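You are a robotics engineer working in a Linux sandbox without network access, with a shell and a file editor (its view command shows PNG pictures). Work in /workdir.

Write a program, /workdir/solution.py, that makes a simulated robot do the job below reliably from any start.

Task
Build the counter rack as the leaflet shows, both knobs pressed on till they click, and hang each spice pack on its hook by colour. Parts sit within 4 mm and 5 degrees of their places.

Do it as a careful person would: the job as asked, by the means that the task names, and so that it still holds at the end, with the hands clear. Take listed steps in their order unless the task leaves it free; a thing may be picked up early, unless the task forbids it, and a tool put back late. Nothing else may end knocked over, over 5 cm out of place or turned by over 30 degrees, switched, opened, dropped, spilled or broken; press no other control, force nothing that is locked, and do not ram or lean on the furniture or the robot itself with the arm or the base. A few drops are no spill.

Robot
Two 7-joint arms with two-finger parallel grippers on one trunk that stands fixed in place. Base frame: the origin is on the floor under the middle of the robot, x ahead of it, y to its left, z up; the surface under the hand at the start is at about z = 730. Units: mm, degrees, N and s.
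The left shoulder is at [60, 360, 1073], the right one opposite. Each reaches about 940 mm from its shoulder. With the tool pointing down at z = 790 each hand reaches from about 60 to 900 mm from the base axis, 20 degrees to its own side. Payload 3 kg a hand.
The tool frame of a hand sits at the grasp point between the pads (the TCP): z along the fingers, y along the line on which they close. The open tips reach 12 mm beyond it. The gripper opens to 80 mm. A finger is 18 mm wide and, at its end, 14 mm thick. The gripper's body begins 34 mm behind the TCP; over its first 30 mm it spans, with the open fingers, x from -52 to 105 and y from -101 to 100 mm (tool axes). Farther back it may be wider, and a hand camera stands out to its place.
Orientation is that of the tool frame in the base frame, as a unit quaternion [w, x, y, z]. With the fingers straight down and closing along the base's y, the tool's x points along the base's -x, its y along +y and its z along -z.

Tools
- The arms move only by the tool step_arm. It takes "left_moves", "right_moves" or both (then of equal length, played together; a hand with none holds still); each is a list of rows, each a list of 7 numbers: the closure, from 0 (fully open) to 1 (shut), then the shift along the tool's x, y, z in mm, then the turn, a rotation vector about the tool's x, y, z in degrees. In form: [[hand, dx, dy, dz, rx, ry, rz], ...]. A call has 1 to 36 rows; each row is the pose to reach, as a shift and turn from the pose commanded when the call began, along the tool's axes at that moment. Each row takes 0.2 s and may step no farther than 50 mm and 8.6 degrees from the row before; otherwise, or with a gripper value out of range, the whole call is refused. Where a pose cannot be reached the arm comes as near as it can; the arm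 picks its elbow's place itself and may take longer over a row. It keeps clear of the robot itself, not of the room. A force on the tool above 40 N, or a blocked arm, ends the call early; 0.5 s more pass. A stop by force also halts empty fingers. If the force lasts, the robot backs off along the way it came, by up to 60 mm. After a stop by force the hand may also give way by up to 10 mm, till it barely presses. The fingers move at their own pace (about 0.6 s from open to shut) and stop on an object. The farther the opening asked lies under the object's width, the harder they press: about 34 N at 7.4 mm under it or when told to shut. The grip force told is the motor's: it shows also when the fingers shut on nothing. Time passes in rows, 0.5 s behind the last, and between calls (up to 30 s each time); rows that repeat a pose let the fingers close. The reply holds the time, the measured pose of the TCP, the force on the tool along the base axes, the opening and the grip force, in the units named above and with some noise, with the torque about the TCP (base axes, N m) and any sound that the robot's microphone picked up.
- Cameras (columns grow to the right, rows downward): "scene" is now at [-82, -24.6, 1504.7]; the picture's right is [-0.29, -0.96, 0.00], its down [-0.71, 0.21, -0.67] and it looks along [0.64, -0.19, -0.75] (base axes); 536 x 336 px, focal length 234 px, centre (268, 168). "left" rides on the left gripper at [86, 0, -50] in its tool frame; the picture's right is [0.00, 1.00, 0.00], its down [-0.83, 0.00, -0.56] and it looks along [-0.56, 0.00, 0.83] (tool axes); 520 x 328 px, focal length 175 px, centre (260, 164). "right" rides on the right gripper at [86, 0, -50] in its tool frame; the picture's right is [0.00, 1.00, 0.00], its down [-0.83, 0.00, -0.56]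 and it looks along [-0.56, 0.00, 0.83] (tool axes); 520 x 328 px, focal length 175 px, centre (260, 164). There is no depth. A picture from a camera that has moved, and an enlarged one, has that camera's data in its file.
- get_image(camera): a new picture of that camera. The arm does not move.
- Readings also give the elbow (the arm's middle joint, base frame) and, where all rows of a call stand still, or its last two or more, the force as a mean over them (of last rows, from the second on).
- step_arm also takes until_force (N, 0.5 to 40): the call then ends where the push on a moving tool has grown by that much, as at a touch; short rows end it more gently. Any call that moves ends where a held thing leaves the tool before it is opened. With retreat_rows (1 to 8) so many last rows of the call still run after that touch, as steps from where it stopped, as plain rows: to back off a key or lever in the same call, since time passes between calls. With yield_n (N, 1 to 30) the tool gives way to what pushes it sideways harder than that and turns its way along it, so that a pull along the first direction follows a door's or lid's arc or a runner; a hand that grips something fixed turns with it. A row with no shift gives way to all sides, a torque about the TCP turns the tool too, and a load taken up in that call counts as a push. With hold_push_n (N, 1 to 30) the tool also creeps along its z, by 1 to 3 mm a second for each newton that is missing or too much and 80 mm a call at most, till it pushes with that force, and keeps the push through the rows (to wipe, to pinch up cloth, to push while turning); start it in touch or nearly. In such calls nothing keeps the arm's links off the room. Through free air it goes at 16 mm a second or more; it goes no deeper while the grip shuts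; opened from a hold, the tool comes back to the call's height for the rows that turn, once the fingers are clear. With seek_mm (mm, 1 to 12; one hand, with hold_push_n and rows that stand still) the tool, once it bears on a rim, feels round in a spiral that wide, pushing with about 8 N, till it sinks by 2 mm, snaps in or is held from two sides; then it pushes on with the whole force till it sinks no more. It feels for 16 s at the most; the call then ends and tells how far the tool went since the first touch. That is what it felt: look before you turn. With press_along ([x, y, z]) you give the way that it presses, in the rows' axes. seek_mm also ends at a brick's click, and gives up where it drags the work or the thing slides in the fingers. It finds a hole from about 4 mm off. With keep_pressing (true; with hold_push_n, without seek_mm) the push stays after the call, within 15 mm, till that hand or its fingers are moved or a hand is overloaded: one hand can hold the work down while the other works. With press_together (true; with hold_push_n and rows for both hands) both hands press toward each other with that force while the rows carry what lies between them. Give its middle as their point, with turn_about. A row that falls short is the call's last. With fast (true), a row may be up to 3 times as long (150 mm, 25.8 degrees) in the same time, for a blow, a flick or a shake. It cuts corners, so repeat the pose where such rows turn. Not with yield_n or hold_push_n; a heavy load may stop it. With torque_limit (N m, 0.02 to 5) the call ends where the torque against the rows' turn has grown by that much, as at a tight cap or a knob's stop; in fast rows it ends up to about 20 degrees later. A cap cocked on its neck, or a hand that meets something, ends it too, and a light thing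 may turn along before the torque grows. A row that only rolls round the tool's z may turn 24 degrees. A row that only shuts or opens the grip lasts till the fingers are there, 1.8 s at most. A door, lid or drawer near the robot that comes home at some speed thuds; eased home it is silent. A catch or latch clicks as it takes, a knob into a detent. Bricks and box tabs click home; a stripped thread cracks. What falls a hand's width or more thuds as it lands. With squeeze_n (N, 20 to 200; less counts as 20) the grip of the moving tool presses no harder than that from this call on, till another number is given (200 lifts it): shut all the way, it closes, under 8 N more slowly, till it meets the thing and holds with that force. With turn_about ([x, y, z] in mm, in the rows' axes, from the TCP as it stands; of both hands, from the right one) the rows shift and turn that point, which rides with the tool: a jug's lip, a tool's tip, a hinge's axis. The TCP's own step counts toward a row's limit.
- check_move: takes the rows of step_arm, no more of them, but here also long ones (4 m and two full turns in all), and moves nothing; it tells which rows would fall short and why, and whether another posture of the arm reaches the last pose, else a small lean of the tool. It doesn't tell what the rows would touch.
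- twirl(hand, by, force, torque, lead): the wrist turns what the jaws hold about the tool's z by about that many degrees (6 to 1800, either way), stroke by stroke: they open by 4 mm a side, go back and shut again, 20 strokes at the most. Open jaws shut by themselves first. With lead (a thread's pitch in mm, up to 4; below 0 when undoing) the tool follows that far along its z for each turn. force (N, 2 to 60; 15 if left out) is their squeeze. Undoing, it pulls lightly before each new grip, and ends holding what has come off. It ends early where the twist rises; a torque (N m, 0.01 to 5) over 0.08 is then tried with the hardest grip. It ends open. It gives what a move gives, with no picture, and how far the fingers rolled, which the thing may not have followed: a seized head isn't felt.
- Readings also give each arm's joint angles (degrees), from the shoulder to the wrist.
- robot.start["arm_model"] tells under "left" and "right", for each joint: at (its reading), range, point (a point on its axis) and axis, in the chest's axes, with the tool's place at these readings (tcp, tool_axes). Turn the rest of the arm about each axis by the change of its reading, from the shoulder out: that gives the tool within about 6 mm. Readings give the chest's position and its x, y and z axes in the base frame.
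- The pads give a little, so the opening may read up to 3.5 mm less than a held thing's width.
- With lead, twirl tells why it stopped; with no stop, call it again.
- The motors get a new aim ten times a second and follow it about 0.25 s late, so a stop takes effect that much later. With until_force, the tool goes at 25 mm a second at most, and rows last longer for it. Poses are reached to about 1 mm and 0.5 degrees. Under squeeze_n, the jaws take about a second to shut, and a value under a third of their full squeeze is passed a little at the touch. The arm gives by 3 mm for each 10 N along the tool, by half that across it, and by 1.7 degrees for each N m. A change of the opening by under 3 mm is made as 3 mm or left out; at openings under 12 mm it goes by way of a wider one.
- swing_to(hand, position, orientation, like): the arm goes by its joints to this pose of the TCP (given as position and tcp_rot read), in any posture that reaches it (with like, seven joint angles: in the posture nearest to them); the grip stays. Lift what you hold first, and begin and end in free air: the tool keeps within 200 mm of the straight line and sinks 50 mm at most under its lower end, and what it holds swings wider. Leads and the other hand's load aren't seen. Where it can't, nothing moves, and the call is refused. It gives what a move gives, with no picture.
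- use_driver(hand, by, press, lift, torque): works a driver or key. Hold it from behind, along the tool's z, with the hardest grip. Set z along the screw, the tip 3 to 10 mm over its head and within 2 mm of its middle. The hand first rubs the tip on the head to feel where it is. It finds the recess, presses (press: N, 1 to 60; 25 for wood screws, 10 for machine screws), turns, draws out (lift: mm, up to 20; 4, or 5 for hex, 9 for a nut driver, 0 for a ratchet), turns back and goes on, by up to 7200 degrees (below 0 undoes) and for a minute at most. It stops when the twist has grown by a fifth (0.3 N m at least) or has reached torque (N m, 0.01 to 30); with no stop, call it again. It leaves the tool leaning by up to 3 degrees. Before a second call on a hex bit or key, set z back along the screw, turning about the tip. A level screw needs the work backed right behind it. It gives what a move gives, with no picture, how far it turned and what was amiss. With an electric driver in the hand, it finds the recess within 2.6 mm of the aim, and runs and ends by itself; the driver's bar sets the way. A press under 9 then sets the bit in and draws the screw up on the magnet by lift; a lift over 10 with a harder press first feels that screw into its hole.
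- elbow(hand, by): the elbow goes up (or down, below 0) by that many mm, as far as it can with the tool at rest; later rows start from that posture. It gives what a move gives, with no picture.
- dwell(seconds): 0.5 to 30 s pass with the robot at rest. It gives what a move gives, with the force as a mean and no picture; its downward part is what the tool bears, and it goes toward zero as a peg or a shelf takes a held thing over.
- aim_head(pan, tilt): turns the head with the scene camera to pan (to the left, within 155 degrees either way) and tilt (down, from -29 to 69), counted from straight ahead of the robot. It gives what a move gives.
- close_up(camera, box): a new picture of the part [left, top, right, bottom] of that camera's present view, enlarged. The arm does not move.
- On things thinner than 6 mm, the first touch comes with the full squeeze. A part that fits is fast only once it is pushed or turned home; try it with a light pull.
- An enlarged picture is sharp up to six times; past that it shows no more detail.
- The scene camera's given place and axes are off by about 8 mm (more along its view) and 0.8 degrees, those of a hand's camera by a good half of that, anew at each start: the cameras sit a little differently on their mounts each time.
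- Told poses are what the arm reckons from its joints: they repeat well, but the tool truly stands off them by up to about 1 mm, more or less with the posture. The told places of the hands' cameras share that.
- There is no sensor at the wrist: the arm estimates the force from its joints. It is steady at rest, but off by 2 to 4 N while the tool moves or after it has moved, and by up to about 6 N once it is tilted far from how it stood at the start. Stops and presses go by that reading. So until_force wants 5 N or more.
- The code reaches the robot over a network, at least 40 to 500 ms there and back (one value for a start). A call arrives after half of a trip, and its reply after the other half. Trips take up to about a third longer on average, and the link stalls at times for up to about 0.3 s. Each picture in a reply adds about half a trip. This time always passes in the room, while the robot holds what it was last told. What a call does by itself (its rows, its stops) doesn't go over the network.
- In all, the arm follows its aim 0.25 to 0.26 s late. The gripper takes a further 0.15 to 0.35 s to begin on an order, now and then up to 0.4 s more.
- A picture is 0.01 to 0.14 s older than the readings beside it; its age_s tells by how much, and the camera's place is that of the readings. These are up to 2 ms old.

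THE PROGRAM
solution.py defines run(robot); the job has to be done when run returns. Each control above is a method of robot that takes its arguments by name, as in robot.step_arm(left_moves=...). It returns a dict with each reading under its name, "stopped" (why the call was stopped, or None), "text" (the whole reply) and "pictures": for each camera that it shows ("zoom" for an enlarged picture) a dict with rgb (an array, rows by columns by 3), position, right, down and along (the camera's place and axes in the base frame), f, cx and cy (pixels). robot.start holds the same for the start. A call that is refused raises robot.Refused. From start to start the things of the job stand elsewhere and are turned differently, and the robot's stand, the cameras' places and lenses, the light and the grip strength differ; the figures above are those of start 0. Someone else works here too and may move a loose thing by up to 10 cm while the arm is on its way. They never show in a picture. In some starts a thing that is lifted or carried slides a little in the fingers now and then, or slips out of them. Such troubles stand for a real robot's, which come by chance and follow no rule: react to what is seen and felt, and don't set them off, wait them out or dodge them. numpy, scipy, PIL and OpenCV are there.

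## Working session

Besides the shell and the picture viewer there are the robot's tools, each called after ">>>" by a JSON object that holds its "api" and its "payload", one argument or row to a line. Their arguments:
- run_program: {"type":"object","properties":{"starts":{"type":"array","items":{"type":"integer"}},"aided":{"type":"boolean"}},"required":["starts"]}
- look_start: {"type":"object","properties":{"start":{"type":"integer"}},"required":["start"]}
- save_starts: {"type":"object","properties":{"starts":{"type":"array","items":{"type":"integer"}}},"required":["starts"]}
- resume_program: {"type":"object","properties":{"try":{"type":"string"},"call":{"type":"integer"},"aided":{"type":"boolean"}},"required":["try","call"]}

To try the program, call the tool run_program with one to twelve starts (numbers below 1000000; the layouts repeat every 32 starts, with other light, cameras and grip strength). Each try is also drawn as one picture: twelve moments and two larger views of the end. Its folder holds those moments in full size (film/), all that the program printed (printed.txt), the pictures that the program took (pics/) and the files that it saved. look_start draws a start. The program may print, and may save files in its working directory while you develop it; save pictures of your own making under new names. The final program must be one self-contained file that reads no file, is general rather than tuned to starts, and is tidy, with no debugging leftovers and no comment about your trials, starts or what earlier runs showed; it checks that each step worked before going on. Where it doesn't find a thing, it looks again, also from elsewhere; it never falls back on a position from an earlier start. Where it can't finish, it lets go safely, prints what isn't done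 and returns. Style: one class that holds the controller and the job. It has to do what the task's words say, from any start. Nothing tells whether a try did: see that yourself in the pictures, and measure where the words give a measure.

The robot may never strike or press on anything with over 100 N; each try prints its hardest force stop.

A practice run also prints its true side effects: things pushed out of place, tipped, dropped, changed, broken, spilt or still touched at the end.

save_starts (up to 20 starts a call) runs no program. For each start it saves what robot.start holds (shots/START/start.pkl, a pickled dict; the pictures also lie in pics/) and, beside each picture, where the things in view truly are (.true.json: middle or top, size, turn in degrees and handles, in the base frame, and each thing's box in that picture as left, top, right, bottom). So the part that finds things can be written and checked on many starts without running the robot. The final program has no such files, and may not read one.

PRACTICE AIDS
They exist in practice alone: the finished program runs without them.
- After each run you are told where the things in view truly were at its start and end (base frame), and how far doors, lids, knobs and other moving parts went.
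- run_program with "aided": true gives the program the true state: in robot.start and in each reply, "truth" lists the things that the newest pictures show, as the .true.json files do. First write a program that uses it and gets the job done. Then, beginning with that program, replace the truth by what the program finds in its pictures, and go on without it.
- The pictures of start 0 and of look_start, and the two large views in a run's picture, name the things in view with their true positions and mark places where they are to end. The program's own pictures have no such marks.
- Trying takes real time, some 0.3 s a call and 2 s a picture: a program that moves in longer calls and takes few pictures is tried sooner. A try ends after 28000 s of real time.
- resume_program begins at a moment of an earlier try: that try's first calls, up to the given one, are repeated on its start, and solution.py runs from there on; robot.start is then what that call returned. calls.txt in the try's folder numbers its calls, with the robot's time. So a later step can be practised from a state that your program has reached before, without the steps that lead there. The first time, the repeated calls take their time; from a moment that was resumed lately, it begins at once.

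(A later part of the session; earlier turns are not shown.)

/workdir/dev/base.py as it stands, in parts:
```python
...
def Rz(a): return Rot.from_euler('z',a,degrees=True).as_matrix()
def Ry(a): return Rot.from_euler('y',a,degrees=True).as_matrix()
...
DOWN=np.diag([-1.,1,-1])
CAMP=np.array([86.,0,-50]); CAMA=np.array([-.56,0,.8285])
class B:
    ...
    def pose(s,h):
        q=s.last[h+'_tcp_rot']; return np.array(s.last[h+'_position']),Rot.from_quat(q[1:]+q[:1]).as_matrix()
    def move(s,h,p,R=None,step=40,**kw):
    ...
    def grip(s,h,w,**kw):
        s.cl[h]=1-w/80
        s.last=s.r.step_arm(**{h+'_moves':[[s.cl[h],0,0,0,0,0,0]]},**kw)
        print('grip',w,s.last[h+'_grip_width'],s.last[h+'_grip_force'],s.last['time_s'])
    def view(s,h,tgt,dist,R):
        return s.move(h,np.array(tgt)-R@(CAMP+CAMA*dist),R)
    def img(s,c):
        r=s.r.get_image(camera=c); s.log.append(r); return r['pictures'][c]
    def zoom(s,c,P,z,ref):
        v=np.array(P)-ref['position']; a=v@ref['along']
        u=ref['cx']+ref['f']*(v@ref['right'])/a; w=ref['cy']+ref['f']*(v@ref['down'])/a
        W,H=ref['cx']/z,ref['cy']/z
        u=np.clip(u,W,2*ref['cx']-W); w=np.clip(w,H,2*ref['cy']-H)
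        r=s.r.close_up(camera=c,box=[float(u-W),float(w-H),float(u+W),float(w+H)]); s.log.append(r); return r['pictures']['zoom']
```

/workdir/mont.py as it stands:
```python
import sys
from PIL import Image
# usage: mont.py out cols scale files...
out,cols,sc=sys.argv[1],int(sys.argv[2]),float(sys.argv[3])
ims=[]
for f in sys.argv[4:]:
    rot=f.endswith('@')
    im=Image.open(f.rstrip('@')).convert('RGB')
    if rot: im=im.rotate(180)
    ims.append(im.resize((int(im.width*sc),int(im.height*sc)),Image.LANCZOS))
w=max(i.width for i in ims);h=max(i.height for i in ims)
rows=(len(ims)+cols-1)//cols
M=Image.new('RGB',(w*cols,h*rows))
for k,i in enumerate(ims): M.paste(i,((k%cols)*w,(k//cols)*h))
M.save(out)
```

>>> {"api": "run_program", "payload": {
  "starts": [0]
}}

```text
start 0: the program ran to its end; ended at 35 s after 38 calls; force stops 0; side effects: none; picture: runs/003_start0/film.png
truly, at the start (base frame, mm): rack post middle [620.0, -65.0, 833.0], turned -90.0 degrees; rack post middle [620.0, -495.0, 833.0], turned -90.0 degrees; hook rail middle [396.0, -280.0, 765.0], turned -90.0 degrees; display hook middle [531.0, -55.0, 756.0], turned -90.0 degrees; pepper pack middle [460.0, -520.0, 802.0], turned -90.0 degrees; display hook middle [445.0, 26.0, 745.0], turned 13.0 degrees; turmeric pack middle [550.0, -520.0, 802.0], turned -90.0 degrees; display hook middle [556.0, 0.0, 753.0], turned -36.0 degrees; chilli pack middle [460.0, -608.0, 802.0], turned -90.0 degrees; display hook middle [506.0, 136.0, 745.0], turned -115.0 degrees; cinnamon pack middle [550.0, -608.0, 802.0], turned -90.0 degrees; card sign middle [655.0, -280.0, 767.0], turned -90.0 degrees; post knob middle [393.0, -25.0, 750.0], turned 77.0 degrees; post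 knob middle [331.0, -415.0, 750.0], turned -167.0 degrees; kitchen scale tare button middle [664.0, 345.0, 779.0], slid to -0.0 (shut 0.0, open 2.0); rack foot middle [548.0, -280.0, 763.0], turned -90.0 degrees
truly, at the end (base frame, mm): rack post middle [620.0, -65.0, 833.0], turned -90.0 degrees; rack post middle [620.0, -495.0, 833.0], turned -90.0 degrees; hook rail middle [396.0, -280.0, 765.0], turned -90.0 degrees; display hook middle [531.0, -55.0, 756.0], turned -90.0 degrees; pepper pack middle [460.0, -520.0, 802.0], turned -90.0 degrees; display hook middle [445.0, 26.0, 745.0], turned 13.0 degrees; turmeric pack middle [550.0, -520.0, 802.0], turned -90.0 degrees; display hook middle [556.0, 0.0, 753.0], turned -36.0 degrees; chilli pack middle [460.0, -608.0, 802.0], turned -90.0 degrees; display hook middle [506.0, 136.0, 745.0], turned -115.0 degrees; cinnamon pack middle [550.0, -608.0, 802.0], turned -90.0 degrees; card sign middle [655.0, -280.0, 767.0], turned -90.0 degrees; post knob middle [393.0, -25.0, 750.0], turned 77.0 degrees; post knob middle [331.0, -415.0, 750.0], turned -167.0 degrees; counter rack work board middle [505.0, -280.0, 753.0], turned -90.0 degrees; rack foot middle [548.0, -280.0, 763.0], turned -90.0 degrees
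truly, parts that move: kitchen scale tare button slides from 0 (shut) to 2 (open) mm: -0 at the start, -0 to -0 on the way, -0 at the end
st_torque: [0.16, -0.13, 0.02]
right_grip_width: 80.0
right_grip_force: 0.0
right_joint angles: [2.1, -28.6, 0.5, 143.8, 0.2, 64.8, 2.5]
right_elbow: [-19.0, -362.0, 1390.1]
left joints allow a turn about the tool's z of: [280.0, -110.0]
chest position: [-0.0, 0.2, 1073.1]
chest axes: [[1.0, 0.0, 0.0], [0.0, 1.0, -0.0001], [0.0, 0.0001, 1.0]]
head pan, tilt: [-16.7, 48.3]
taken ['stopped', 'text', 'taken', 'pictures']
['stopped', 'text', '4.00 times; it has an f, cx and cy of its own', 'pictures']
left move [500 100 950] err [ 0.   0.7 -0.1] [-0.23 -0.11  0.11] F [1.0, -0.4, -1.0] None t 4.6 real 1.6 [] [22.9, 3.6, 7.6, 133.9, -0.5, 42.4, 30.9]
left move [500 100 950] err [ 0.6 -0.2 -0.2] [ 0.1  -0.12 -0.39] F [-0.6, -1.3, -3.1] None t 7.8 real 2.8 [] [18.2, 1.7, 7.0, 139.6, 57.7, 37.6, -112.1]
left move [531.  154.1 826.3] err [-1.1  0.   0.1] [-0.08 -0.   -0.  ] F [-0.5, -1.2, -1.9] None t 9.2 real 1.7 [] [13.0, 20.5, 5.7, 133.9, 68.8, 33.6, -133.4]
left move [ 500  100 1000] err [ 0.7 -0.1 -0.8] [0.2  0.33 0.24] F [-0.7, -1.8, -4.5] None t 11.9 real 1.7 [] [16.8, -4.2, 7.3, 139.0, 51.9, 42.3, -104.2]
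left move [ 450  100 1000] err [-0.1  0.3  0.4] [ 0.11 -0.23  0.23] F [0.6, -0.3, 0.0] None t 14.9 real 2.9 [] [4.7, -9.3, 28.8, 139.2, 5.7, 49.0, 29.6]
right move [ 418.4 -280.   848.5] err [-0.2 -0.4 -0.2] [-0.04  0.04 -0.23] F [-2.7, -0.9, 0.0] None t 17.2 real 2.6 [] [6.1, 5.0, 5.1, 148.8, 4.7, 46.0, 7.6]
right move [ 400 -400  950] err [ 0.7  0.1 -0.1] [ 0.11 -0.11  0.34] F [-1.5, -3.7, -0.9] None t 19.6 real 1.8 [] [-2.9, -24.9, -4.3, 164.2, -2.6, 40.6, -5.2]
right move [ 400 -560  950] err [-0.8 -0.2  0.6] [0.   0.23 0.  ] F [-1.0, -1.0, 0.4] None t 21.3 real 2.0 [] [-12.9, -15.9, -18.5, 155.2, -7.9, 40.4, -24.7]
right move [ 370.4 -560.   904.2] err [ 1.1  0.4 -0.4] [ 0.02 -0.29 -0.11] F [1.0, -2.4, 1.6] None t 22.8 real 2.1 [] [12.1, -20.5, -50.5, 173.1, 14.2, 0.2, -53.4]
right move [ 400 -400 1050] err [-0.7  0.1 -0.9] [-0.34  0.11  0.11] F [-1.7, -2.4, -0.6] None t 25.5 real 2.4 [] [-10.3, -36.2, 3.6, 156.2, 2.1, 60.1, -8.5]
left move [ 400 -100 1050] err [0.1 0.  1.4] [-0.28 -0.19 -0.18] F [-0.3, -2.3, -4.2] None t 28.8 real 3.5 [] [38.3, -3.4, 11.4, 135.1, 91.3, 33.0, -116.5]
right move [ 400 -400 1050] err [ 0.6 -0.1 -0.4] [0.   0.   0.08] F [-1.6, 0.0, 0.3] None t 32.3 real 3.2 [] [8.9, -37.2, -15.0, 155.8, -10.4, 60.8, -88.2]
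grip 0 0.0 25.5 34.2
{'stopped': None, 'text': 'every row is in reach', 'every row is in reach': '', 'pictures': {}}
```

```bash
cd /workdir; head -22 runs/003_start0/printed.txt; P=runs/003_start0/pics; ls $P/*.png | xargs -n1 basename | tr '\n' ' '; ls runs/003_start0; python3 mont.py /tmp/a.png 3 1 $(ls $P/*.png | sed -n '4,15p' | sed 's/$/@/');  python3 mont.py /tmp/b.png 3 1 $(ls $P/*.png | sed -n '16,30p' | sed 's/$/@/')
```

```text
left move [525.2 -55.  859.1] err [ 0.4 -0.1 -0. ] [0.23 0.   0.11] F [0.4, -1.1, 0.4] None t 2.2 real 2.1 [] [33.4, 29.6, 8.7, 110.7, -6.9, 40.2, 46.3]
time_s: 2.2
left_position: [525.6, -55.1, 859.1]
left_tcp_rot: [0.0, -0.001, 1.0, 0.002]
left_wrist_force: [0.4, -1.1, 0.4]
left_wrist_torque: [0.24, 0.15, 0.07]
left_grip_width: 80.0
left_grip_force: 0.1
left_joint angles: [33.4, 29.6, 8.7, 110.7, -6.9, 40.2, 46.3]
left_elbow: [243.1, 224.8, 1307.0]
right_position: [451.1, -342.0, 1093.6]
right_tcp_rot: [-0.001, 0.001, 1.0, 0.0]
right_wrist_force: [-0.7, -1.1, -0.4]
right_wrist_torque: [0.16, -0.13, 0.02]
right_grip_width: 80.0
right_grip_force: 0.0
right_joint angles: [2.1, -28.6, 0.5, 143.8, 0.2, 64.8, 2.5]
right_elbow: [-19.0, -362.0, 1390.1]
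left joints allow a turn about the tool's z of: [280.0, -110.0]
chest position: [-0.0, 0.2, 1073.1]
chest axes: [[1.0, 0.0, 0.0], [0.0, 1.0, -0.0001], [0.0, 0.0001, 1.0]]
head pan, tilt: [-16.7, 48.3]
000_left.png 000_right.png 000_scene.png 002_left.png 003_zoom.png 004_zoom.png 009_left.png 010_zoom.png 011_zoom.png 012_zoom.png 013_zoom.png 018_right.png 019_zoom.png 020_zoom.png 021_zoom.png 022_zoom.png 027_right.png 028_zoom.png 029_zoom.png 030_zoom.png 034_left.png 035_zoom.png 037_zoom.png 040_zoom.png 041_zoom.png 042_right.png calls.txt
film
film.png
log.pkl
pics
printed.txt
solution.py
```

View /tmp/a.png

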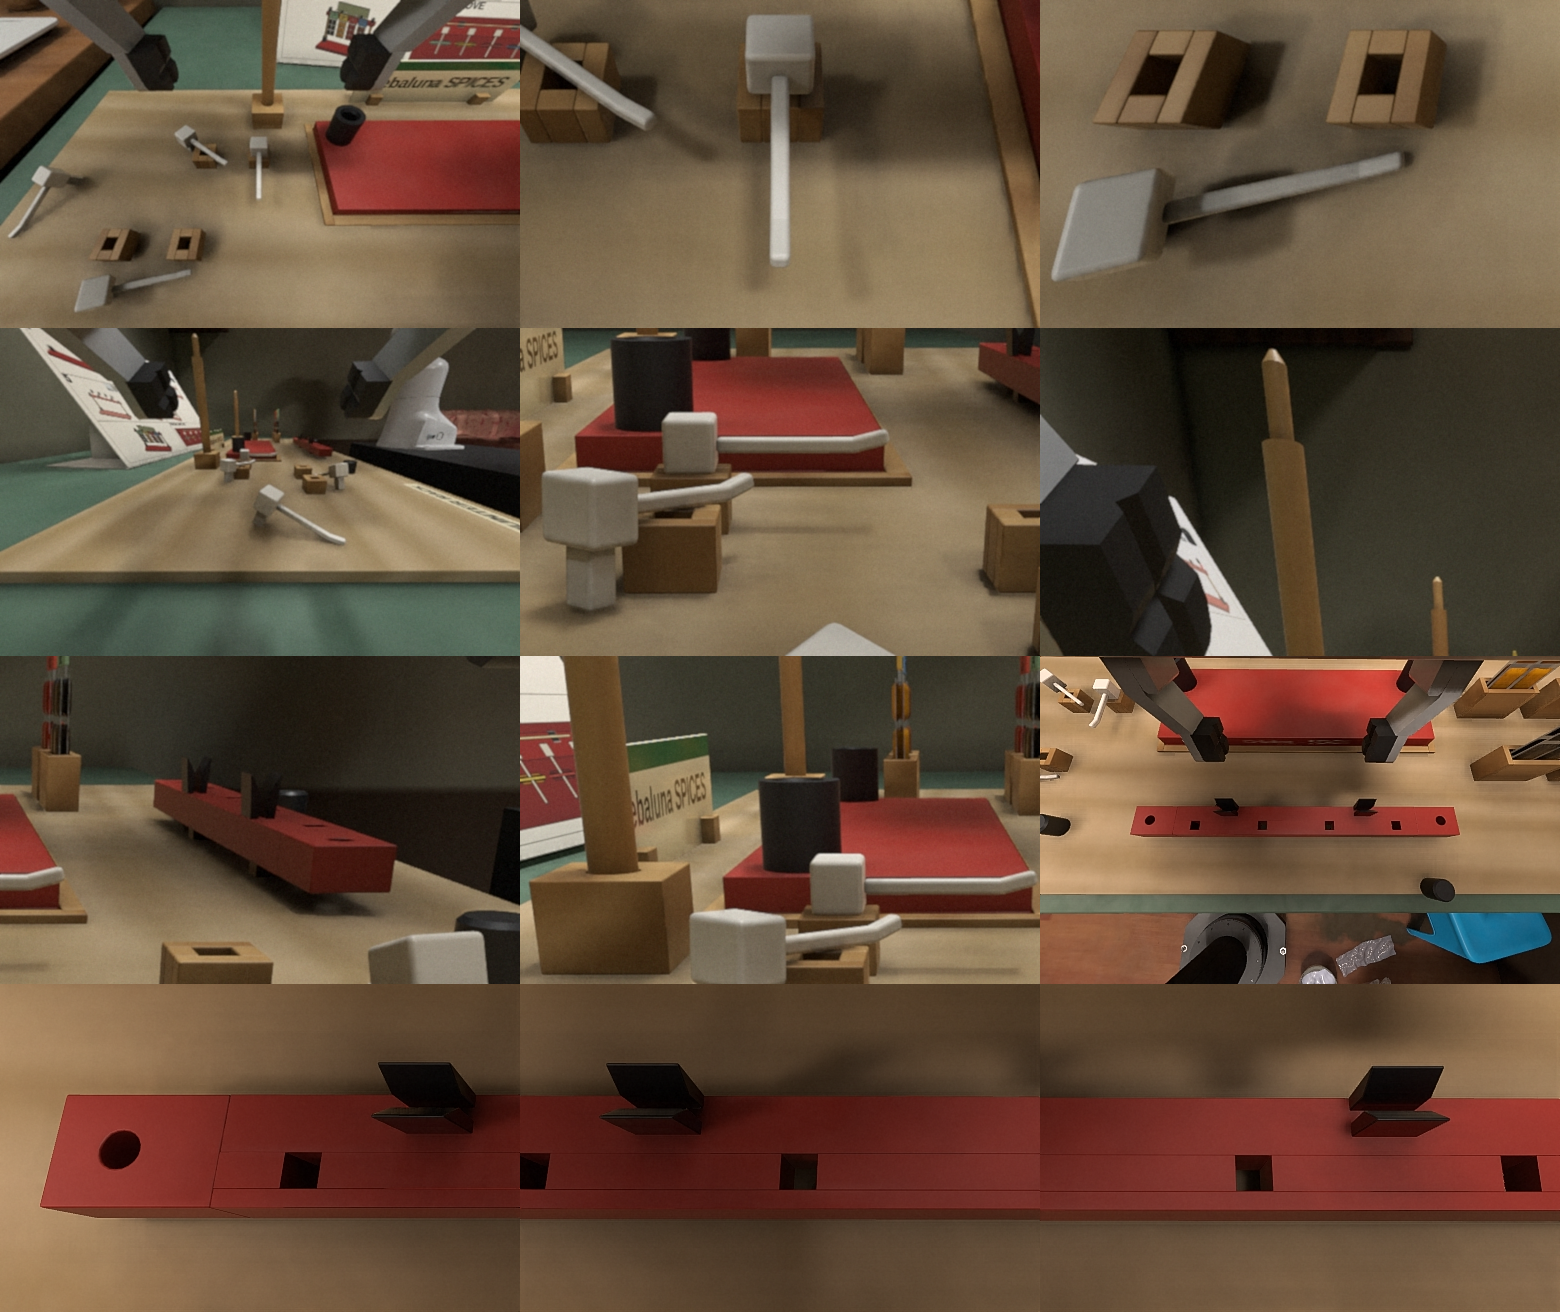

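View /tmp/b.png

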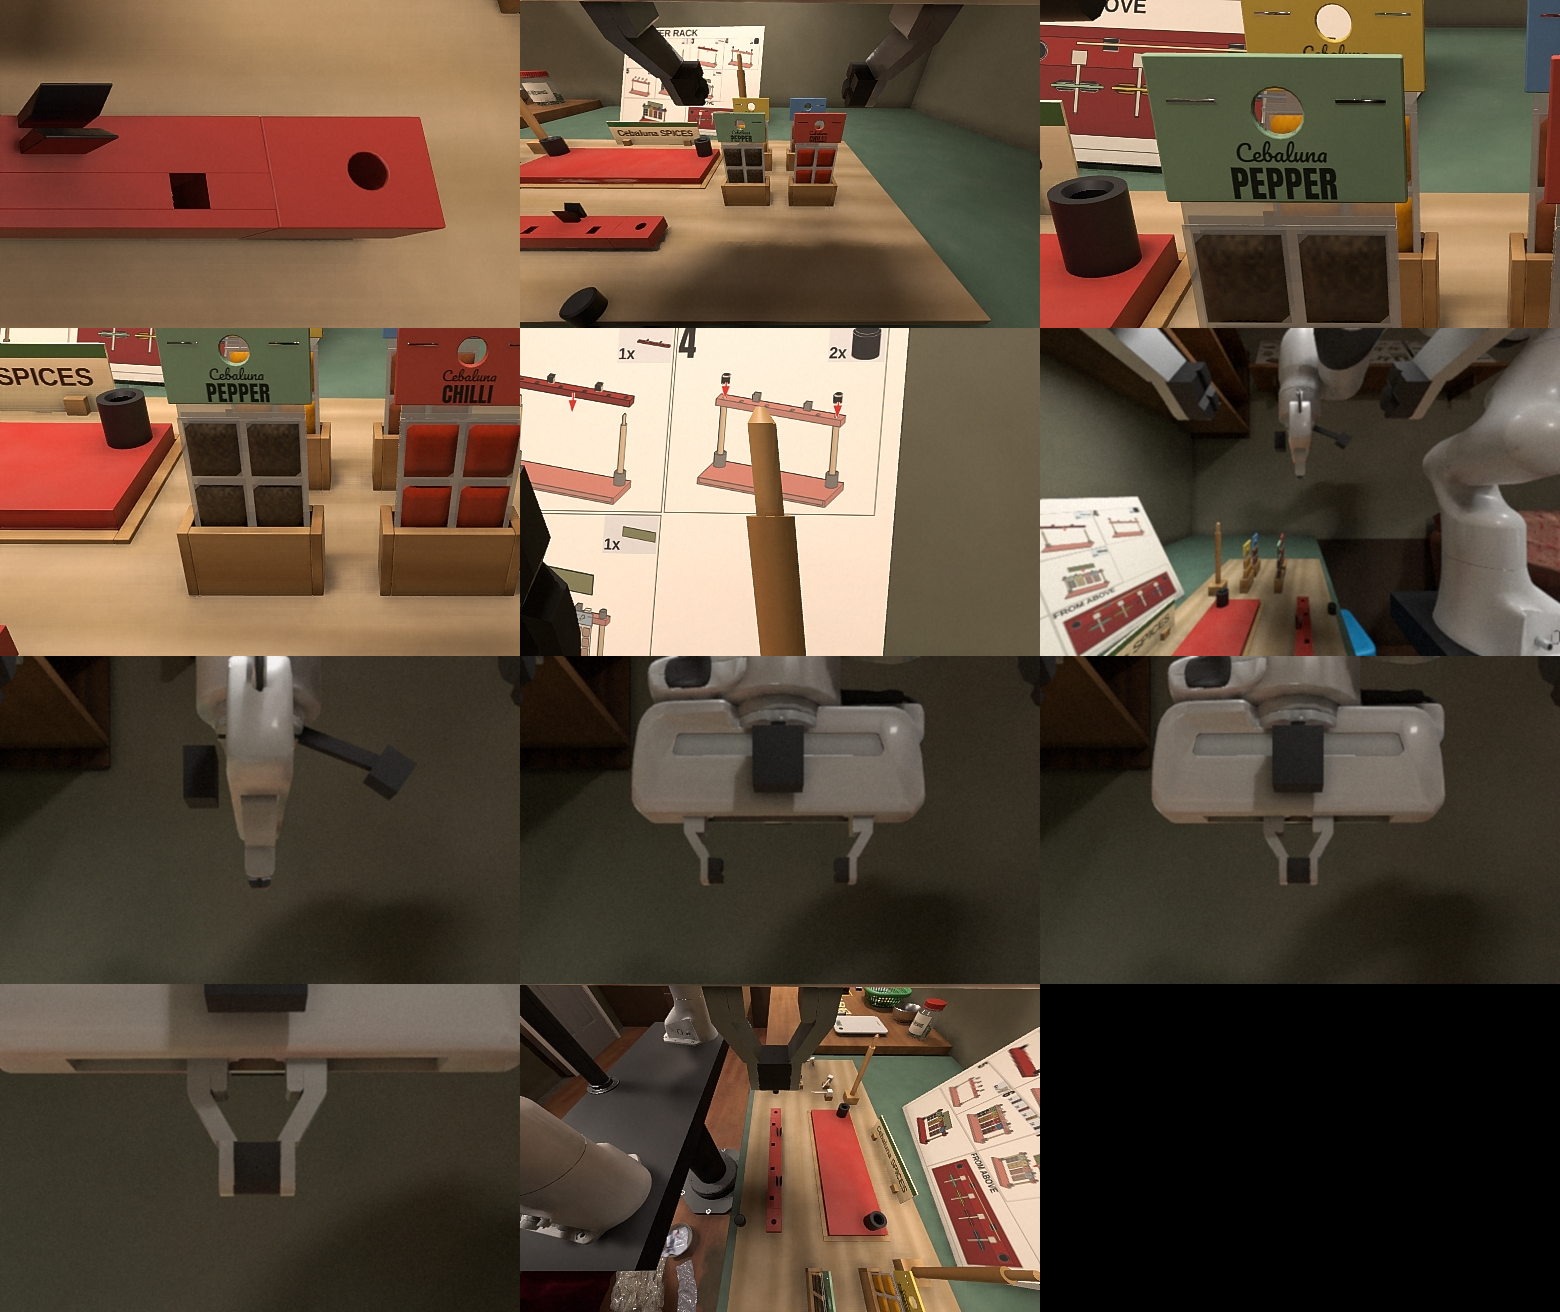

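```bash
cd /workdir; cat dev/base.py > solution.py; cat >> solution.py <<'E'
def run(robot):
    b=B(robot); out=[]
    b.move('left',[400,420,1100],DOWN)
    def shot(tag,tgt,dist,R,zs):
        p0,_=b.pose('right')
        p=np.array(tgt)-R@(CAMP+CAMA*dist)
        if p0[2]<1000: b.move('right',[p0[0],p0[1],1000])
        b.move('right',[p[0],p[1],max(p[2],1000)],R)
        b.move('right',p,R)
        b.last=robot.dwell(seconds=0.5)
        t=time.time()
        ref=b.img('right'); out.append((tag+'_full',b.last,ref))
        for P,z in zs: out.append((tag,b.last,b.zoom('right',P,z,ref)))
        print('pics',len(zs)+1,time.time()-t)
    F=[548,-280,756]
    for yaw,tilt in [(0,0),(0,25),(80,10),(-80,10),(45,-15),(-45,-15),(170,20)]:
        if yaw==170: b.move('right',[450,-300,1050],Rz(60)@DOWN)
        shot('foot',[500,-280,756],390,Rz(yaw)@Ry(tilt)@DOWN,[(F,2.2),([396,-280,762],2.2),([585,-140,780],6),([585,-420,780],6),([655,-280,770],4),([396,-200,762],6)])
    b.move('right',[450,-300,1050],Rz(60)@DOWN)
    for yaw,tilt in [(0,0),(0,-35),(60,-25),(-60,-25),(-90,10)]:
        shot('hook',[520,-10,756],250,Rz(yaw)@Ry(tilt)@DOWN,[([531,-55,756],6),([556,0,753],6),([445,26,745],5),([393,-25,750],6),([620,-65,760],6),([620,-65,900],3)])
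    for yaw,tilt in [(0,-15),(45,-20),(-45,-20)]:
        shot('pack',[500,-540,820],280,Rz(yaw)@Ry(tilt)@DOWN,[([460,-520,840],6),([460,-520,790],3),([550,-608,840],6),([620,-495,905],6),([620,-495,830],2)])
    shot('fing',[420,-100,740],200,Ry(20)@DOWN,[])
    for w in (80,40,16,0):
        b.grip('right',w); b.last=robot.dwell(seconds=0.5)
        out.append(('fing',b.last,robot.close_up(camera='right',box=[130,164,390,328])['pictures']['zoom']))
        out.append(('fing',b.last,robot.close_up(camera='right',box=[195,200,325,282])['pictures']['zoom']))
    pickle.dump(out,open('log.pkl','wb'))
E
```

```text
(no output)
```

>>> {"api": "run_program", "payload": {
  "starts": [0],
  "aided": true
}}

```text
start 0: the program ran to its end; ended at 134 s after 179 calls; force stops 0; side effects: none; picture: runs/004_start0/film.png
truly, at the start (base frame, mm): rack post middle [620.0, -65.0, 833.0], turned -90.0 degrees; rack post middle [620.0, -495.0, 833.0], turned -90.0 degrees; hook rail middle [396.0, -280.0, 765.0], turned -90.0 degrees; display hook middle [531.0, -55.0, 756.0], turned -90.0 degrees; pepper pack middle [460.0, -520.0, 802.0], turned -90.0 degrees; display hook middle [445.0, 26.0, 745.0], turned 13.0 degrees; turmeric pack middle [550.0, -520.0, 802.0], turned -90.0 degrees; display hook middle [556.0, 0.0, 753.0], turned -36.0 degrees; chilli pack middle [460.0, -608.0, 802.0], turned -90.0 degrees; display hook middle [506.0, 136.0, 745.0], turned -115.0 degrees; cinnamon pack middle [550.0, -608.0, 802.0], turned -90.0 degrees; card sign middle [655.0, -280.0, 767.0], turned -90.0 degrees; post knob middle [393.0, -25.0, 750.0], turned 77.0 degrees; post knob middle [331.0, -415.0, 750.0], turned -167.0 degrees; kitchen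 scale tare button middle [664.0, 345.0, 779.0], slid to -0.0 (shut 0.0, open 2.0); rack foot middle [548.0, -280.0, 763.0], turned -90.0 degrees
truly, at the end (base frame, mm): rack post middle [620.0, -65.0, 833.0], turned -90.0 degrees; hook rail middle [396.0, -280.0, 765.0], turned -90.0 degrees; display hook middle [531.0, -55.0, 756.0], turned -90.0 degrees; display hook middle [445.0, 26.0, 745.0], turned 13.0 degrees; display hook middle [556.0, 0.0, 753.0], turned -36.0 degrees; display hook middle [506.0, 136.0, 745.0], turned -115.0 degrees; card sign middle [655.0, -280.0, 767.0], turned -90.0 degrees; post knob middle [393.0, -25.0, 750.0], turned 77.0 degrees; post knob middle [331.0, -415.0, 750.0], turned -167.0 degrees; counter rack work board middle [505.0, -280.0, 753.0], turned -90.0 degrees; rack foot middle [548.0, -280.0, 763.0], turned -90.0 degrees; kitchen scale tare button middle [664.0, 345.0, 779.0], slid to -0.0 (shut 0.0, open 2.0); marker pen middle [660.0, 530.0, 769.0], turned -172.0 degrees; counter rack leaflet middle [841.0, -308.0, 863.0], turned -99.0 degrees
truly, parts that move: kitchen scale tare button slides from 0 (shut) to 2 (open) mm: -0 at the start, -0 to -0 on the way, -0 at the end
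ight move [ 520.    15.9 1000. ] err [-0.1 -0.2  0.5] [ 0.06 -0.13 -0.42] F [-0.5, -1.2, 0.5] None t 92.4 real 1.7 [] [74.3, 11.9, -38.0, 118.7, 20.8, 47.5, 114.1]
right move [520.   15.9 920.1] err [-0.3 -0.1 -0.3] [0.06 0.3  0.27] F [-0.6, -2.3, 0.6] None t 93.6 real 1.5 [] [72.2, 20.8, -35.1, 120.5, 31.6, 40.2, 105.3]
pics 7 4.736516952514648
right move [ 520.2   15.5 1000. ] err [-0.1 -0.3 -0.2] [0. 0. 0.] F [-1.0, -2.1, -1.8] None t 97.5 real 1.2 [] [74.8, 12.2, -38.7, 118.5, 21.4, 48.0, 113.1]
right move [ 384.5 -540.  1000. ] err [-1.1  0.5  1.5] [-0.16  0.07  0.33] F [0.4, -0.5, 0.2] None t 101.1 real 3.9 [] [27.8, -63.0, -63.7, 160.3, -59.6, 58.3, 10.1]
right move [ 384.5 -540.   977.5] err [ 0.2  0.1 -0.4] [ 0.16  0.05 -0.33] F [-0.9, -1.8, 0.0] None t 101.9 real 0.8 [] [28.5, -60.3, -68.0, 161.3, -62.9, 53.8, 11.7]
pics 6 4.17057991027832
right move [ 384.8 -540.1 1000. ] err [0.2 1.4 0.2] [0. 0. 0.] F [1.1, -1.3, -0.1] None t 105.2 real 0.7 [] [28.1, -62.6, -64.1, 160.2, -59.7, 57.7, 11.1]
right move [ 408.9 -631.1 1000. ] err [ 1.1 -0.6 -0.4] [-0.04 -0.49  0.35] F [1.1, -3.4, -0.1] None t 107.0 real 1.5 [] [40.5, -73.4, -77.7, 140.8, -55.7, 69.9, -46.5]
right move [ 408.9 -631.1  966.8] err [-0.6  0.1  0.6] [ 0.2   0.41 -0.28] F [-0.2, -0.7, 0.0] None t 107.9 real 0.7 [] [40.7, -72.6, -82.2, 142.2, -58.6, 66.9, -45.9]
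pics 6 4.59627366065979
right move [ 408.2 -631.2 1000. ] err [ 0.3 -0.1  0.2] [0. 0. 0.] F [1.7, -3.3, -0.2] None t 111.1 real 0.9 [] [40.3, -72.7, -77.5, 140.8, -55.2, 70.3, -45.7]
right move [ 408.9 -448.9 1000. ] err [-0.5 -0.5 -1.3] [-0.44 -0.03 -0.1 ] F [1.9, -1.7, 0.8] None t 114.1 real 2.3 [] [29.7, -46.6, -44.5, 164.9, -60.4, 51.0, 76.2]
right move [ 408.9 -448.9  966.8] err [-0.2  0.8  0.6] [ 0.17 -0.26  0.15] F [2.0, -0.7, 1.4] None t 115.0 real 0.7 [] [30.8, -41.8, -49.3, 166.2, -65.5, 44.7, 79.6]
pics 6 3.8375766277313232
right move [ 408.8 -448.1 1000. ] err [-0.4 -0.6  0.1] [0.01 0.38 0.11] F [1.3, 0.8, 2.5] None t 118.1 real 0.7 [] [30.0, -47.1, -44.8, 164.8, -59.7, 51.3, 75.3]
right move [ 435.1 -100.  1000. ] err [ 1.6  1.1 -0.5] [0.04 0.04 0.23] F [-3.0, -2.1, -0.8] None t 120.6 real 1.9 [] [94.4, -1.1, -63.3, 128.0, 9.8, 70.1, 26.3]
right move [ 435.1 -100.   857.6] err [ 0.1 -0.7  0.2] [-0.02  0.15 -0.11] F [-2.1, -0.2, -1.3] None t 122.0 real 1.1 [] [85.1, 24.1, -53.5, 131.5, 35.3, 58.1, 5.8]
pics 1 0.7568569183349609
grip 80 80.0 0.1 124.2
grip 40 40.0 0.0 127.3
grip 16 16.0 0.1 130.1
grip 0 0.0 26.5 132.9
```

```bash
cd /workdir; cat > dev/geo.py <<'E'
from types import SimpleNamespace as NS
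import cv2
import numpy as np
from scipy.optimize import least_squares
from scipy.spatial import ConvexHull
from scipy.spatial.transform import Rotation

def turn(v):
    return cv2.Rodrigues(np.radians(np.asarray(v, float)))[0]
def turn_of(R):
    return Rotation.from_matrix(R).as_rotvec(degrees=True)
def Rx(a): return turn([a,0,0])
def Ry(a): return turn([0,a,0])
def Rz(a): return turn([0,0,a])
def pose(p=(0,0,0), R=None):
    T=np.eye(4); T[:3,3]=p
    if R is not None: T[:3,:3]=R
    return T
def inv(T): return pose(-T[:3,:3].T@T[:3,3],T[:3,:3].T)
def apply(T,P): return np.asarray(P,float)@T[:3,:3].T+T[:3,3]
def nudge(x): return pose(x[:3],turn(x[3:6]))
def unit(v): return v/np.maximum(np.linalg.norm(v,axis=-1,keepdims=True),1e-9)

def box(x0,x1,y0,y1,z0,z1):
    return np.array([[x,y,z] for x in (x0,x1) for y in (y0,y1) for z in (z0,z1)],float)
def ring(x,y,z,r,n=32):
    a=np.arange(n)*2*np.pi/n
    return np.c_[x+r*np.cos(a),y+r*np.sin(a),np.full(n,float(z))]
def lathe(x,y,*profile):
    return np.vstack([ring(x,y,z,r) for r,z in profile])
def rounded(points,r):
    d=unit(np.array([[i,j,k] for i in (-1,0,1) for j in (-1,0,1) for k in (-1,0,1) if i or j or k],float))
    return (np.asarray(points,float)[:,None]+r*d).reshape(-1,3)

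def shape(solids,holes=()):
    verts,edges,planes,kind,paint,inner,hulls=[],[],[],[],[],[],[]
    base=0
    for pts,colour in solids:
        hull=ConvexHull(pts)
        eq,idx=np.unique(np.round(hull.equations,4)+0.0,axis=0,return_inverse=True)
        idx=idx.ravel()
        hulls.append(NS(planes=eq,points=pts[hull.vertices],paint=colour))
        for t,(tri,nbs) in enumerate(zip(hull.simplices,hull.neighbors)):
            for k,nb in enumerate(nbs):
                a,b=eq[idx[t]],eq[idx[nb]]
                if idx[t]<idx[nb] and colour:
                    edges.append(base+np.delete(tri,k)); planes.append((a,b))
                    kind.append(1 if a[:3]@b[:3]<0.5 else 0); paint.append(colour); inner.append(pts.mean(0))
        verts.append(pts); base+=len(pts)
    for pts,normal,colour in holes:
        face=np.r_[normal,-pts[0]@np.asarray(normal,float)]
        for k in range(len(pts)):
            m=(k+1)%len(pts)
            edges.append([base+k,base+m]); planes.append((face,face)); kind.append(2); paint.append(colour)
            inner.append(pts[k]+pts[m]-pts.mean(0))
        verts.append(pts); base+=len(pts)
    return NS(verts=np.vstack(verts),edges=np.array(edges),planes=np.array(planes),kind=np.array(kind),paint=np.array(paint),inner=np.array(inner),hulls=hulls)

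def project(view,Pc):
    return Pc[...,:2]/np.maximum(Pc[...,2:],1.0)*view.f+view.c

def hidden(model,P,eye,margin=-0.15):
    out=np.zeros(len(P),bool)
    for h in model.hulls:
        n,d=h.planes[:,:3],h.planes[:,3]-margin
        a=P@n.T+d; b=(eye@n.T+d)-a
        t=-a/np.where(np.abs(b)<1e-9,1e-9,b)
        out|=np.where(b<=-1e-9,t,0).max(1).clip(0)<np.where(b>-1e-9,t,1).min(1).clip(None,1)
    return out

def outline(model,C,view,spacing=5,blockers=()):
    """C: object in camera"""
    eye=inv(C)[:3,3]
    side=(model.planes[...,:3]@eye+model.planes[...,3])/np.linalg.norm(eye-model.verts[model.edges[:,0]],axis=1)[:,None]
    rim=(side[:,0]>0)!=(side[:,1]>0)
    e=np.flatnonzero(rim|((side.min(1)>0.12)&(model.kind>0)))
    Vc=apply(C,model.verts); uv=project(view,Vc)
    e=e[Vc[model.edges[e],2].max(1)>10]
    ends=Vc[model.edges[e]]
    length=np.minimum(np.linalg.norm(uv[model.edges[e,1]]-uv[model.edges[e,0]],axis=1),3000)
    run=np.r_[0,np.cumsum(length)]
    s=np.arange(spacing/2,run[-1],spacing)
    k=np.searchsorted(run,s)-1
    t=((s-run[k])/length[k])[:,None]; e=e[k]
    i,j=model.edges[e].T
    P=model.verts[i]*(1-t)+model.verts[j]*t
    Pc=apply(C,P); p=project(view,Pc)
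    d=unit(project(view,Pc+0.01*(Vc[j]-Vc[i]))-p); n=np.c_[-d[:,1],d[:,0]]
    n*=np.sign(((p-project(view,Pc+0.01*(apply(C,model.inner[e])-Pc)))*n).sum(1))[:,None]
    ok=(Pc[:,2]>10)&(p>4).all(1)&(p<view.size-5).all(1)
    ok[ok]=~hidden(model,P[ok],eye)
    for other,Co,margin in blockers:
        back=inv(Co)
        ok[ok]=~hidden(other,apply(back,Pc[ok]),back[:3,3],margin)
    return NS(P=P[ok],p=p[ok],n=n[ok],paint=model.paint[e[ok]],rim=(rim|(model.kind==2))[e[ok]],i=i[ok],j=j[ok],t=t[ok],edge=e[ok])

def mkview(pic):
    R=np.c_[pic['right'],pic['down'],pic['along']]
    u,_,vt=np.linalg.svd(R)
    rgb=np.asarray(pic['rgb'])
    return NS(rgb=rgb,img=cv2.GaussianBlur(rgb.astype(np.float32),(0,0),0.9),told=pose(pic['position'],u@vt),f=pic['f'],c=np.array([pic['cx'],pic['cy']])-0.5,size=np.array(rgb.shape[1::-1]))

def snap0(view,o,reach):
    s=np.arange(-reach-2,reach+3)
    xy=o.p[:,None]+s[None,:,None]*o.n[:,None]
    tg=np.c_[-o.n[:,1],o.n[:,0]][:,None]
    prof=sum(cv2.remap(view.img,(xy+k*tg).astype(np.float32),None,cv2.INTER_LINEAR,borderMode=cv2.BORDER_REPLICATE) for k in (-1.5,0,1.5))/3
    g=np.linalg.norm(prof[:,2:]-prof[:,:-2],axis=2)
    mid=g[:,1:-1]; peak=(mid>=g[:,:-2])&(mid>g[:,2:])
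    sc=peak*np.sqrt(mid)*np.exp(-0.7*(s[2:-2]/reach)**2)
    k=sc.argmax(1); r=np.arange(len(k))
    a,b,c=g[r,k],g[r,k+1],g[r,k+2]
    off=s[2:-2][k]+0.5*(a-c)/np.minimum(a-2*b+c,-1e-6)
    w=np.clip((b-4)/16,0,1)*(sc[r,k]>0)
    return np.where(w>0,off,0),w

def draw(view,outs,col=(0,255,255)):
    im=view.rgb.copy()
    for o in outs:
        for p in o.p: 
            x,y=np.round(p).astype(int); im[y,x]=col
    return im
def mont(ims,path,cols=3,rot=True,sc=1):
    from PIL import Image
    ims=[i[::-1,::-1] if rot else i for i in ims]
    h=max(i.shape[0] for i in ims);w=max(i.shape[1] for i in ims)
    M=np.zeros((h*((len(ims)+cols-1)//cols),w*cols,3),np.uint8)
    for k,i in enumerate(ims): M[k//cols*h:k//cols*h+i.shape[0],k%cols*w:k%cols*w+i.shape[1]]=i if i.ndim==3 else i[...,None]
    if sc!=1: M=cv2.resize(M,None,fx=sc,fy=sc,interpolation=cv2.INTER_AREA if sc<1 else cv2.INTER_CUBIC)
    Image.fromarray(M).save(path)
E
cat > dev/dims.py <<'E'
import pickle,sys
from geo import *
np.set_printoptions(precision=2,suppress=True,linewidth=200)
L=pickle.load(open('/workdir/runs/004_start0/log.pkl','rb'))
V=[]
for tag,rd,pic in L:
    v=mkview(pic); v.tag=tag; q=rd['right_tcp_rot']; v.tool=pose(rd['right_position'],Rotation.from_quat(q[1:]+q[:1]).as_matrix()); v.w=rd['right_grip_width']; V.append(v)
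def sq(x,y,z,a,b): return np.array([[x-a,y-b,z],[x+a,y-b,z],[x+a,y+b,z],[x-a,y+b,z]],float)
def fing(w):
    return shape([(p*[1,s,1]+[0,s*w/2,0],None) for s in (1,-1) for p in (box(-10,10,-1,16,-8,13),np.vstack([box(-11,11,5,16,-8,-7),box(-12,12,14,28,-45,-25)]))])
def foot(d):
    return [(box(-d.a,d.a,-d.b,d.b,-4,0),'red')]+[(lathe(d.sx,s*d.sy,(d.r,0),(d.r,d.h)),'black') for s in (1,-1)]+[(box(-d.a-.3,d.a+.3,-d.b-.3,d.b+.3,-16,-3),None)],[(ring(d.sx,s*d.sy,d.h,d.ri),(0,0,1),'black') for s in (1,-1)]
def rail(d):
    S=[(box(-d.a,d.a,-d.b,d.b,-d.t,0),'red')]
    for s in (1,-1):
        for q in (1,-1):
            S.append((np.array([[d.cx+q*x,s*d.cy+y,z] for y in (-d.cw,d.cw) for x,z in ((d.c0,0),(d.c1,0),(d.c3,d.ch),(d.c2,d.ch2))]),'black'))
    return S,[(ring(d.hx,s*d.hy,0,d.hr),(0,0,1),'red') for s in (1,-1)]+[(sq(d.qx,y,0,d.qa,d.qb),(0,0,1),'red') for y in (-d.q2,-d.q1,d.q1,d.q2)]
def fit(objs,views,mount=np.zeros(7),free_mount=True,reaches=(14,9,5,3,3),pick=None):
    # objs: list of NS(fn,d,T,dof)
    for reach in reaches:
        obs=[]
        for o in objs: o.m=shape(*o.fn(NS(**o.d)))
        for v in views:
            cam=v.told@nudge(mount); v.outs=[]
            if not hasattr(v,'fm'): v.fm=fing(v.w); v.f0=v.f
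            v.f=v.f0*(1+mount[6]/100)
            for k,o in enumerate(objs):
                if hasattr(o,'views') and not any(v is x for x in o.views): continue
                bl=[(q.m,inv(cam)@q.T,-0.15) for q in objs if q is not o]+([(v.fm,inv(cam)@v.tool,2)] if v.tag!='fing' else [])
                ol=outline(o.m,inv(cam)@o.T,v,4,bl)
                if len(ol.p)<3: continue
                off,w=snap0(v,ol,max(2,int(reach*min(1,v.f/600)))); v.outs.append(ol)
                obs.append((v,k,ol,ol.p+off[:,None]*ol.n,w))
        def unpack(x):
            m=mount+(x[:7] if free_mount else 0); at=7; R=[]
            for o in objs:
                dx=np.zeros(6); dx[o.dof]=x[at:at+len(o.dof)]; at+=len(o.dof)
                d={k:val+(x[at+n] if k not in getattr(o,'fix',()) else 0) for n,(k,val) in enumerate(o.d.items())}; at+=len(d)
                R.append((o.T@nudge(dx),d))
            return m,R
        def res(x):
            m,R=unpack(x); N=inv(nudge(m)); W=[]
            for o,(T,d) in zip(objs,R):
                S,H=o.fn(NS(**d)); W.append(apply(T,np.vstack([s[0] for s in S]+[h[0] for h in H])))
            out=[]
            for v,k,ol,q,w in obs:
                v.f=v.f0*(1+m[6]/100)
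                P=W[k][ol.i]*(1-ol.t)+W[k][ol.j]*ol.t
                out.append(((project(v,apply(N@inv(v.told),P))-q)*ol.n).sum(1)*w)
            return np.concatenate(out+[0.3*x])
        n=7+sum(len(o.dof)+len(o.d) for o in objs)
        x=np.zeros(n); r0=res(x); J=np.stack([(res(x+1e-3*e)-r0)/1e-3 for e in np.eye(n)],1)
        for it in range(15):
            r=r0+J@x; w=1/(1+(r/max(0.6,reach/4))**2); x=-np.linalg.solve(J.T@(J*w[:,None]),J.T@(w*r0))
        r=res(x); mount,R=unpack(x)
        for o,(T,d) in zip(objs,R): o.T=T;o.d=d
        print(reach,'med',np.median(np.abs(r[r!=0])).round(2),len(r),mount)
    for o in objs: print(o.fn.__name__,o.T[:3,3],turn_of(o.T[:3,:3]),{k:round(float(x),2) for k,x in o.d.items()})
    return mount
def sign(d): return [(box(-d.a,d.a,-d.b,d.b,-10,0),'x'),(box(-d.a-.3,d.a+.3,-d.b-.3,d.b+.3,-55,-8),None)],[]
if __name__=='__main__':
    for v in V[:42:7]: M=inv(v.tool)@v.told; print(M[:3,3],turn_of(M[:3,:3]),v.f)
    objs=[NS(fn=foot,d=dict(a=52.5,b=160,sx=34.5,sy=140,r=13,h=30,ri=9.5),T=pose([548,-280,756]),dof=[0,1,2,5]),
      NS(fn=rail,d=dict(a=14,b=156,t=14,cx=8,cy=60,cw=8,c0=1.3,c1=5,c2=5,c3=6,ch=20,ch2=20,hx=0,hy=140,hr=4.6,qx=-5,q1=32,q2=96,qa=4.5,qb=4.5),T=pose([395,-280,762]),dof=[0,1,2,5]),
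      NS(fn=sign,d=dict(a=1,b=100),T=pose([655,-280,795]),dof=[0,1,2,5])]
    views=[v for v in V if v.tag.startswith('foot')]
    m=fit(objs,views,reaches=(20,20,14,9,5,3,3))
    np.save('mount.npy',m)
    mont([draw(views[k],views[k].outs) for k in (1,3,6,16,17,20,29,32,41)],'/tmp/a.png')
E
cd dev; time python3 dims.py
```

```text
[ 86.9   -0.27 -50.33] [-26.84 -26.75  87.04] 175.4
[ 87.05  -0.07 -50.04] [-26.92 -26.77  87.03] 175.4
[ 86.71   0.64 -50.38] [-26.98 -26.89  87.07] 175.4
[ 85.94  -0.09 -50.02] [-26.74 -26.79  87.1 ] 175.4
[ 86.62   0.48 -50.56] [-26.84 -26.83  87.16] 175.4
[ 86.53  -0.43 -50.45] [-26.74 -26.69  87.07] 175.4
20 med 1.17 20979 [ -2.68  -1.   -16.85  -0.26  -0.08  -0.41   0.94]
20 med 0.67 19950 [ -2.05  -0.5  -11.27  -0.18  -0.3   -0.31  -0.04]
14 med 0.48 20758 [-2.53 -1.3  -9.99 -0.26 -0.25 -0.3  -0.02]
9 med 0.36 20697 [ -2.71  -1.55 -10.82  -0.28  -0.22  -0.35   0.3 ]
5 med 0.26 20840 [ -2.73  -1.58 -13.25  -0.27  -0.22  -0.35   0.36]
3 med 0.23 20833 [ -2.78  -1.49 -16.5   -0.26  -0.22  -0.35   0.17]
3 med 0.22 20636 [ -2.8   -1.49 -18.48  -0.26  -0.22  -0.35   0.17]
foot [ 547.35 -279.23  755.52] [0.   0.   0.08] {'a': 54.45, 'b': 165.9, 'sx': 28.67, 'sy': 145.28, 'r': 14.49, 'h': 31.14, 'ri': 14.56}
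rail [ 389.07 -279.5   764.41] [0.   0.   0.09] {'a': 14.47, 'b': 161.85, 't': 16.66, 'cx': 9.35, 'cy': 66.31, 'cw': 8.34, 'c0': 1.68, 'c1': 5.04, 'c2': 6.18, 'c3': 2.95, 'ch': 10.94, 'ch2': 19.05, 'hx': -0.04, 'hy': 145.21, 'hr': 4.85, 'qx': -5.18, 'q1': 33.21, 'q2': 99.55, 'qa': 4.56, 'qb': 4.46}
sign [ 658.18 -279.44  795.11] [0.   0.   0.06] {'a': 0.0, 'b': 103.48}
real	0m6.373s
user	0m6.923s
sys	0m0.579s
```

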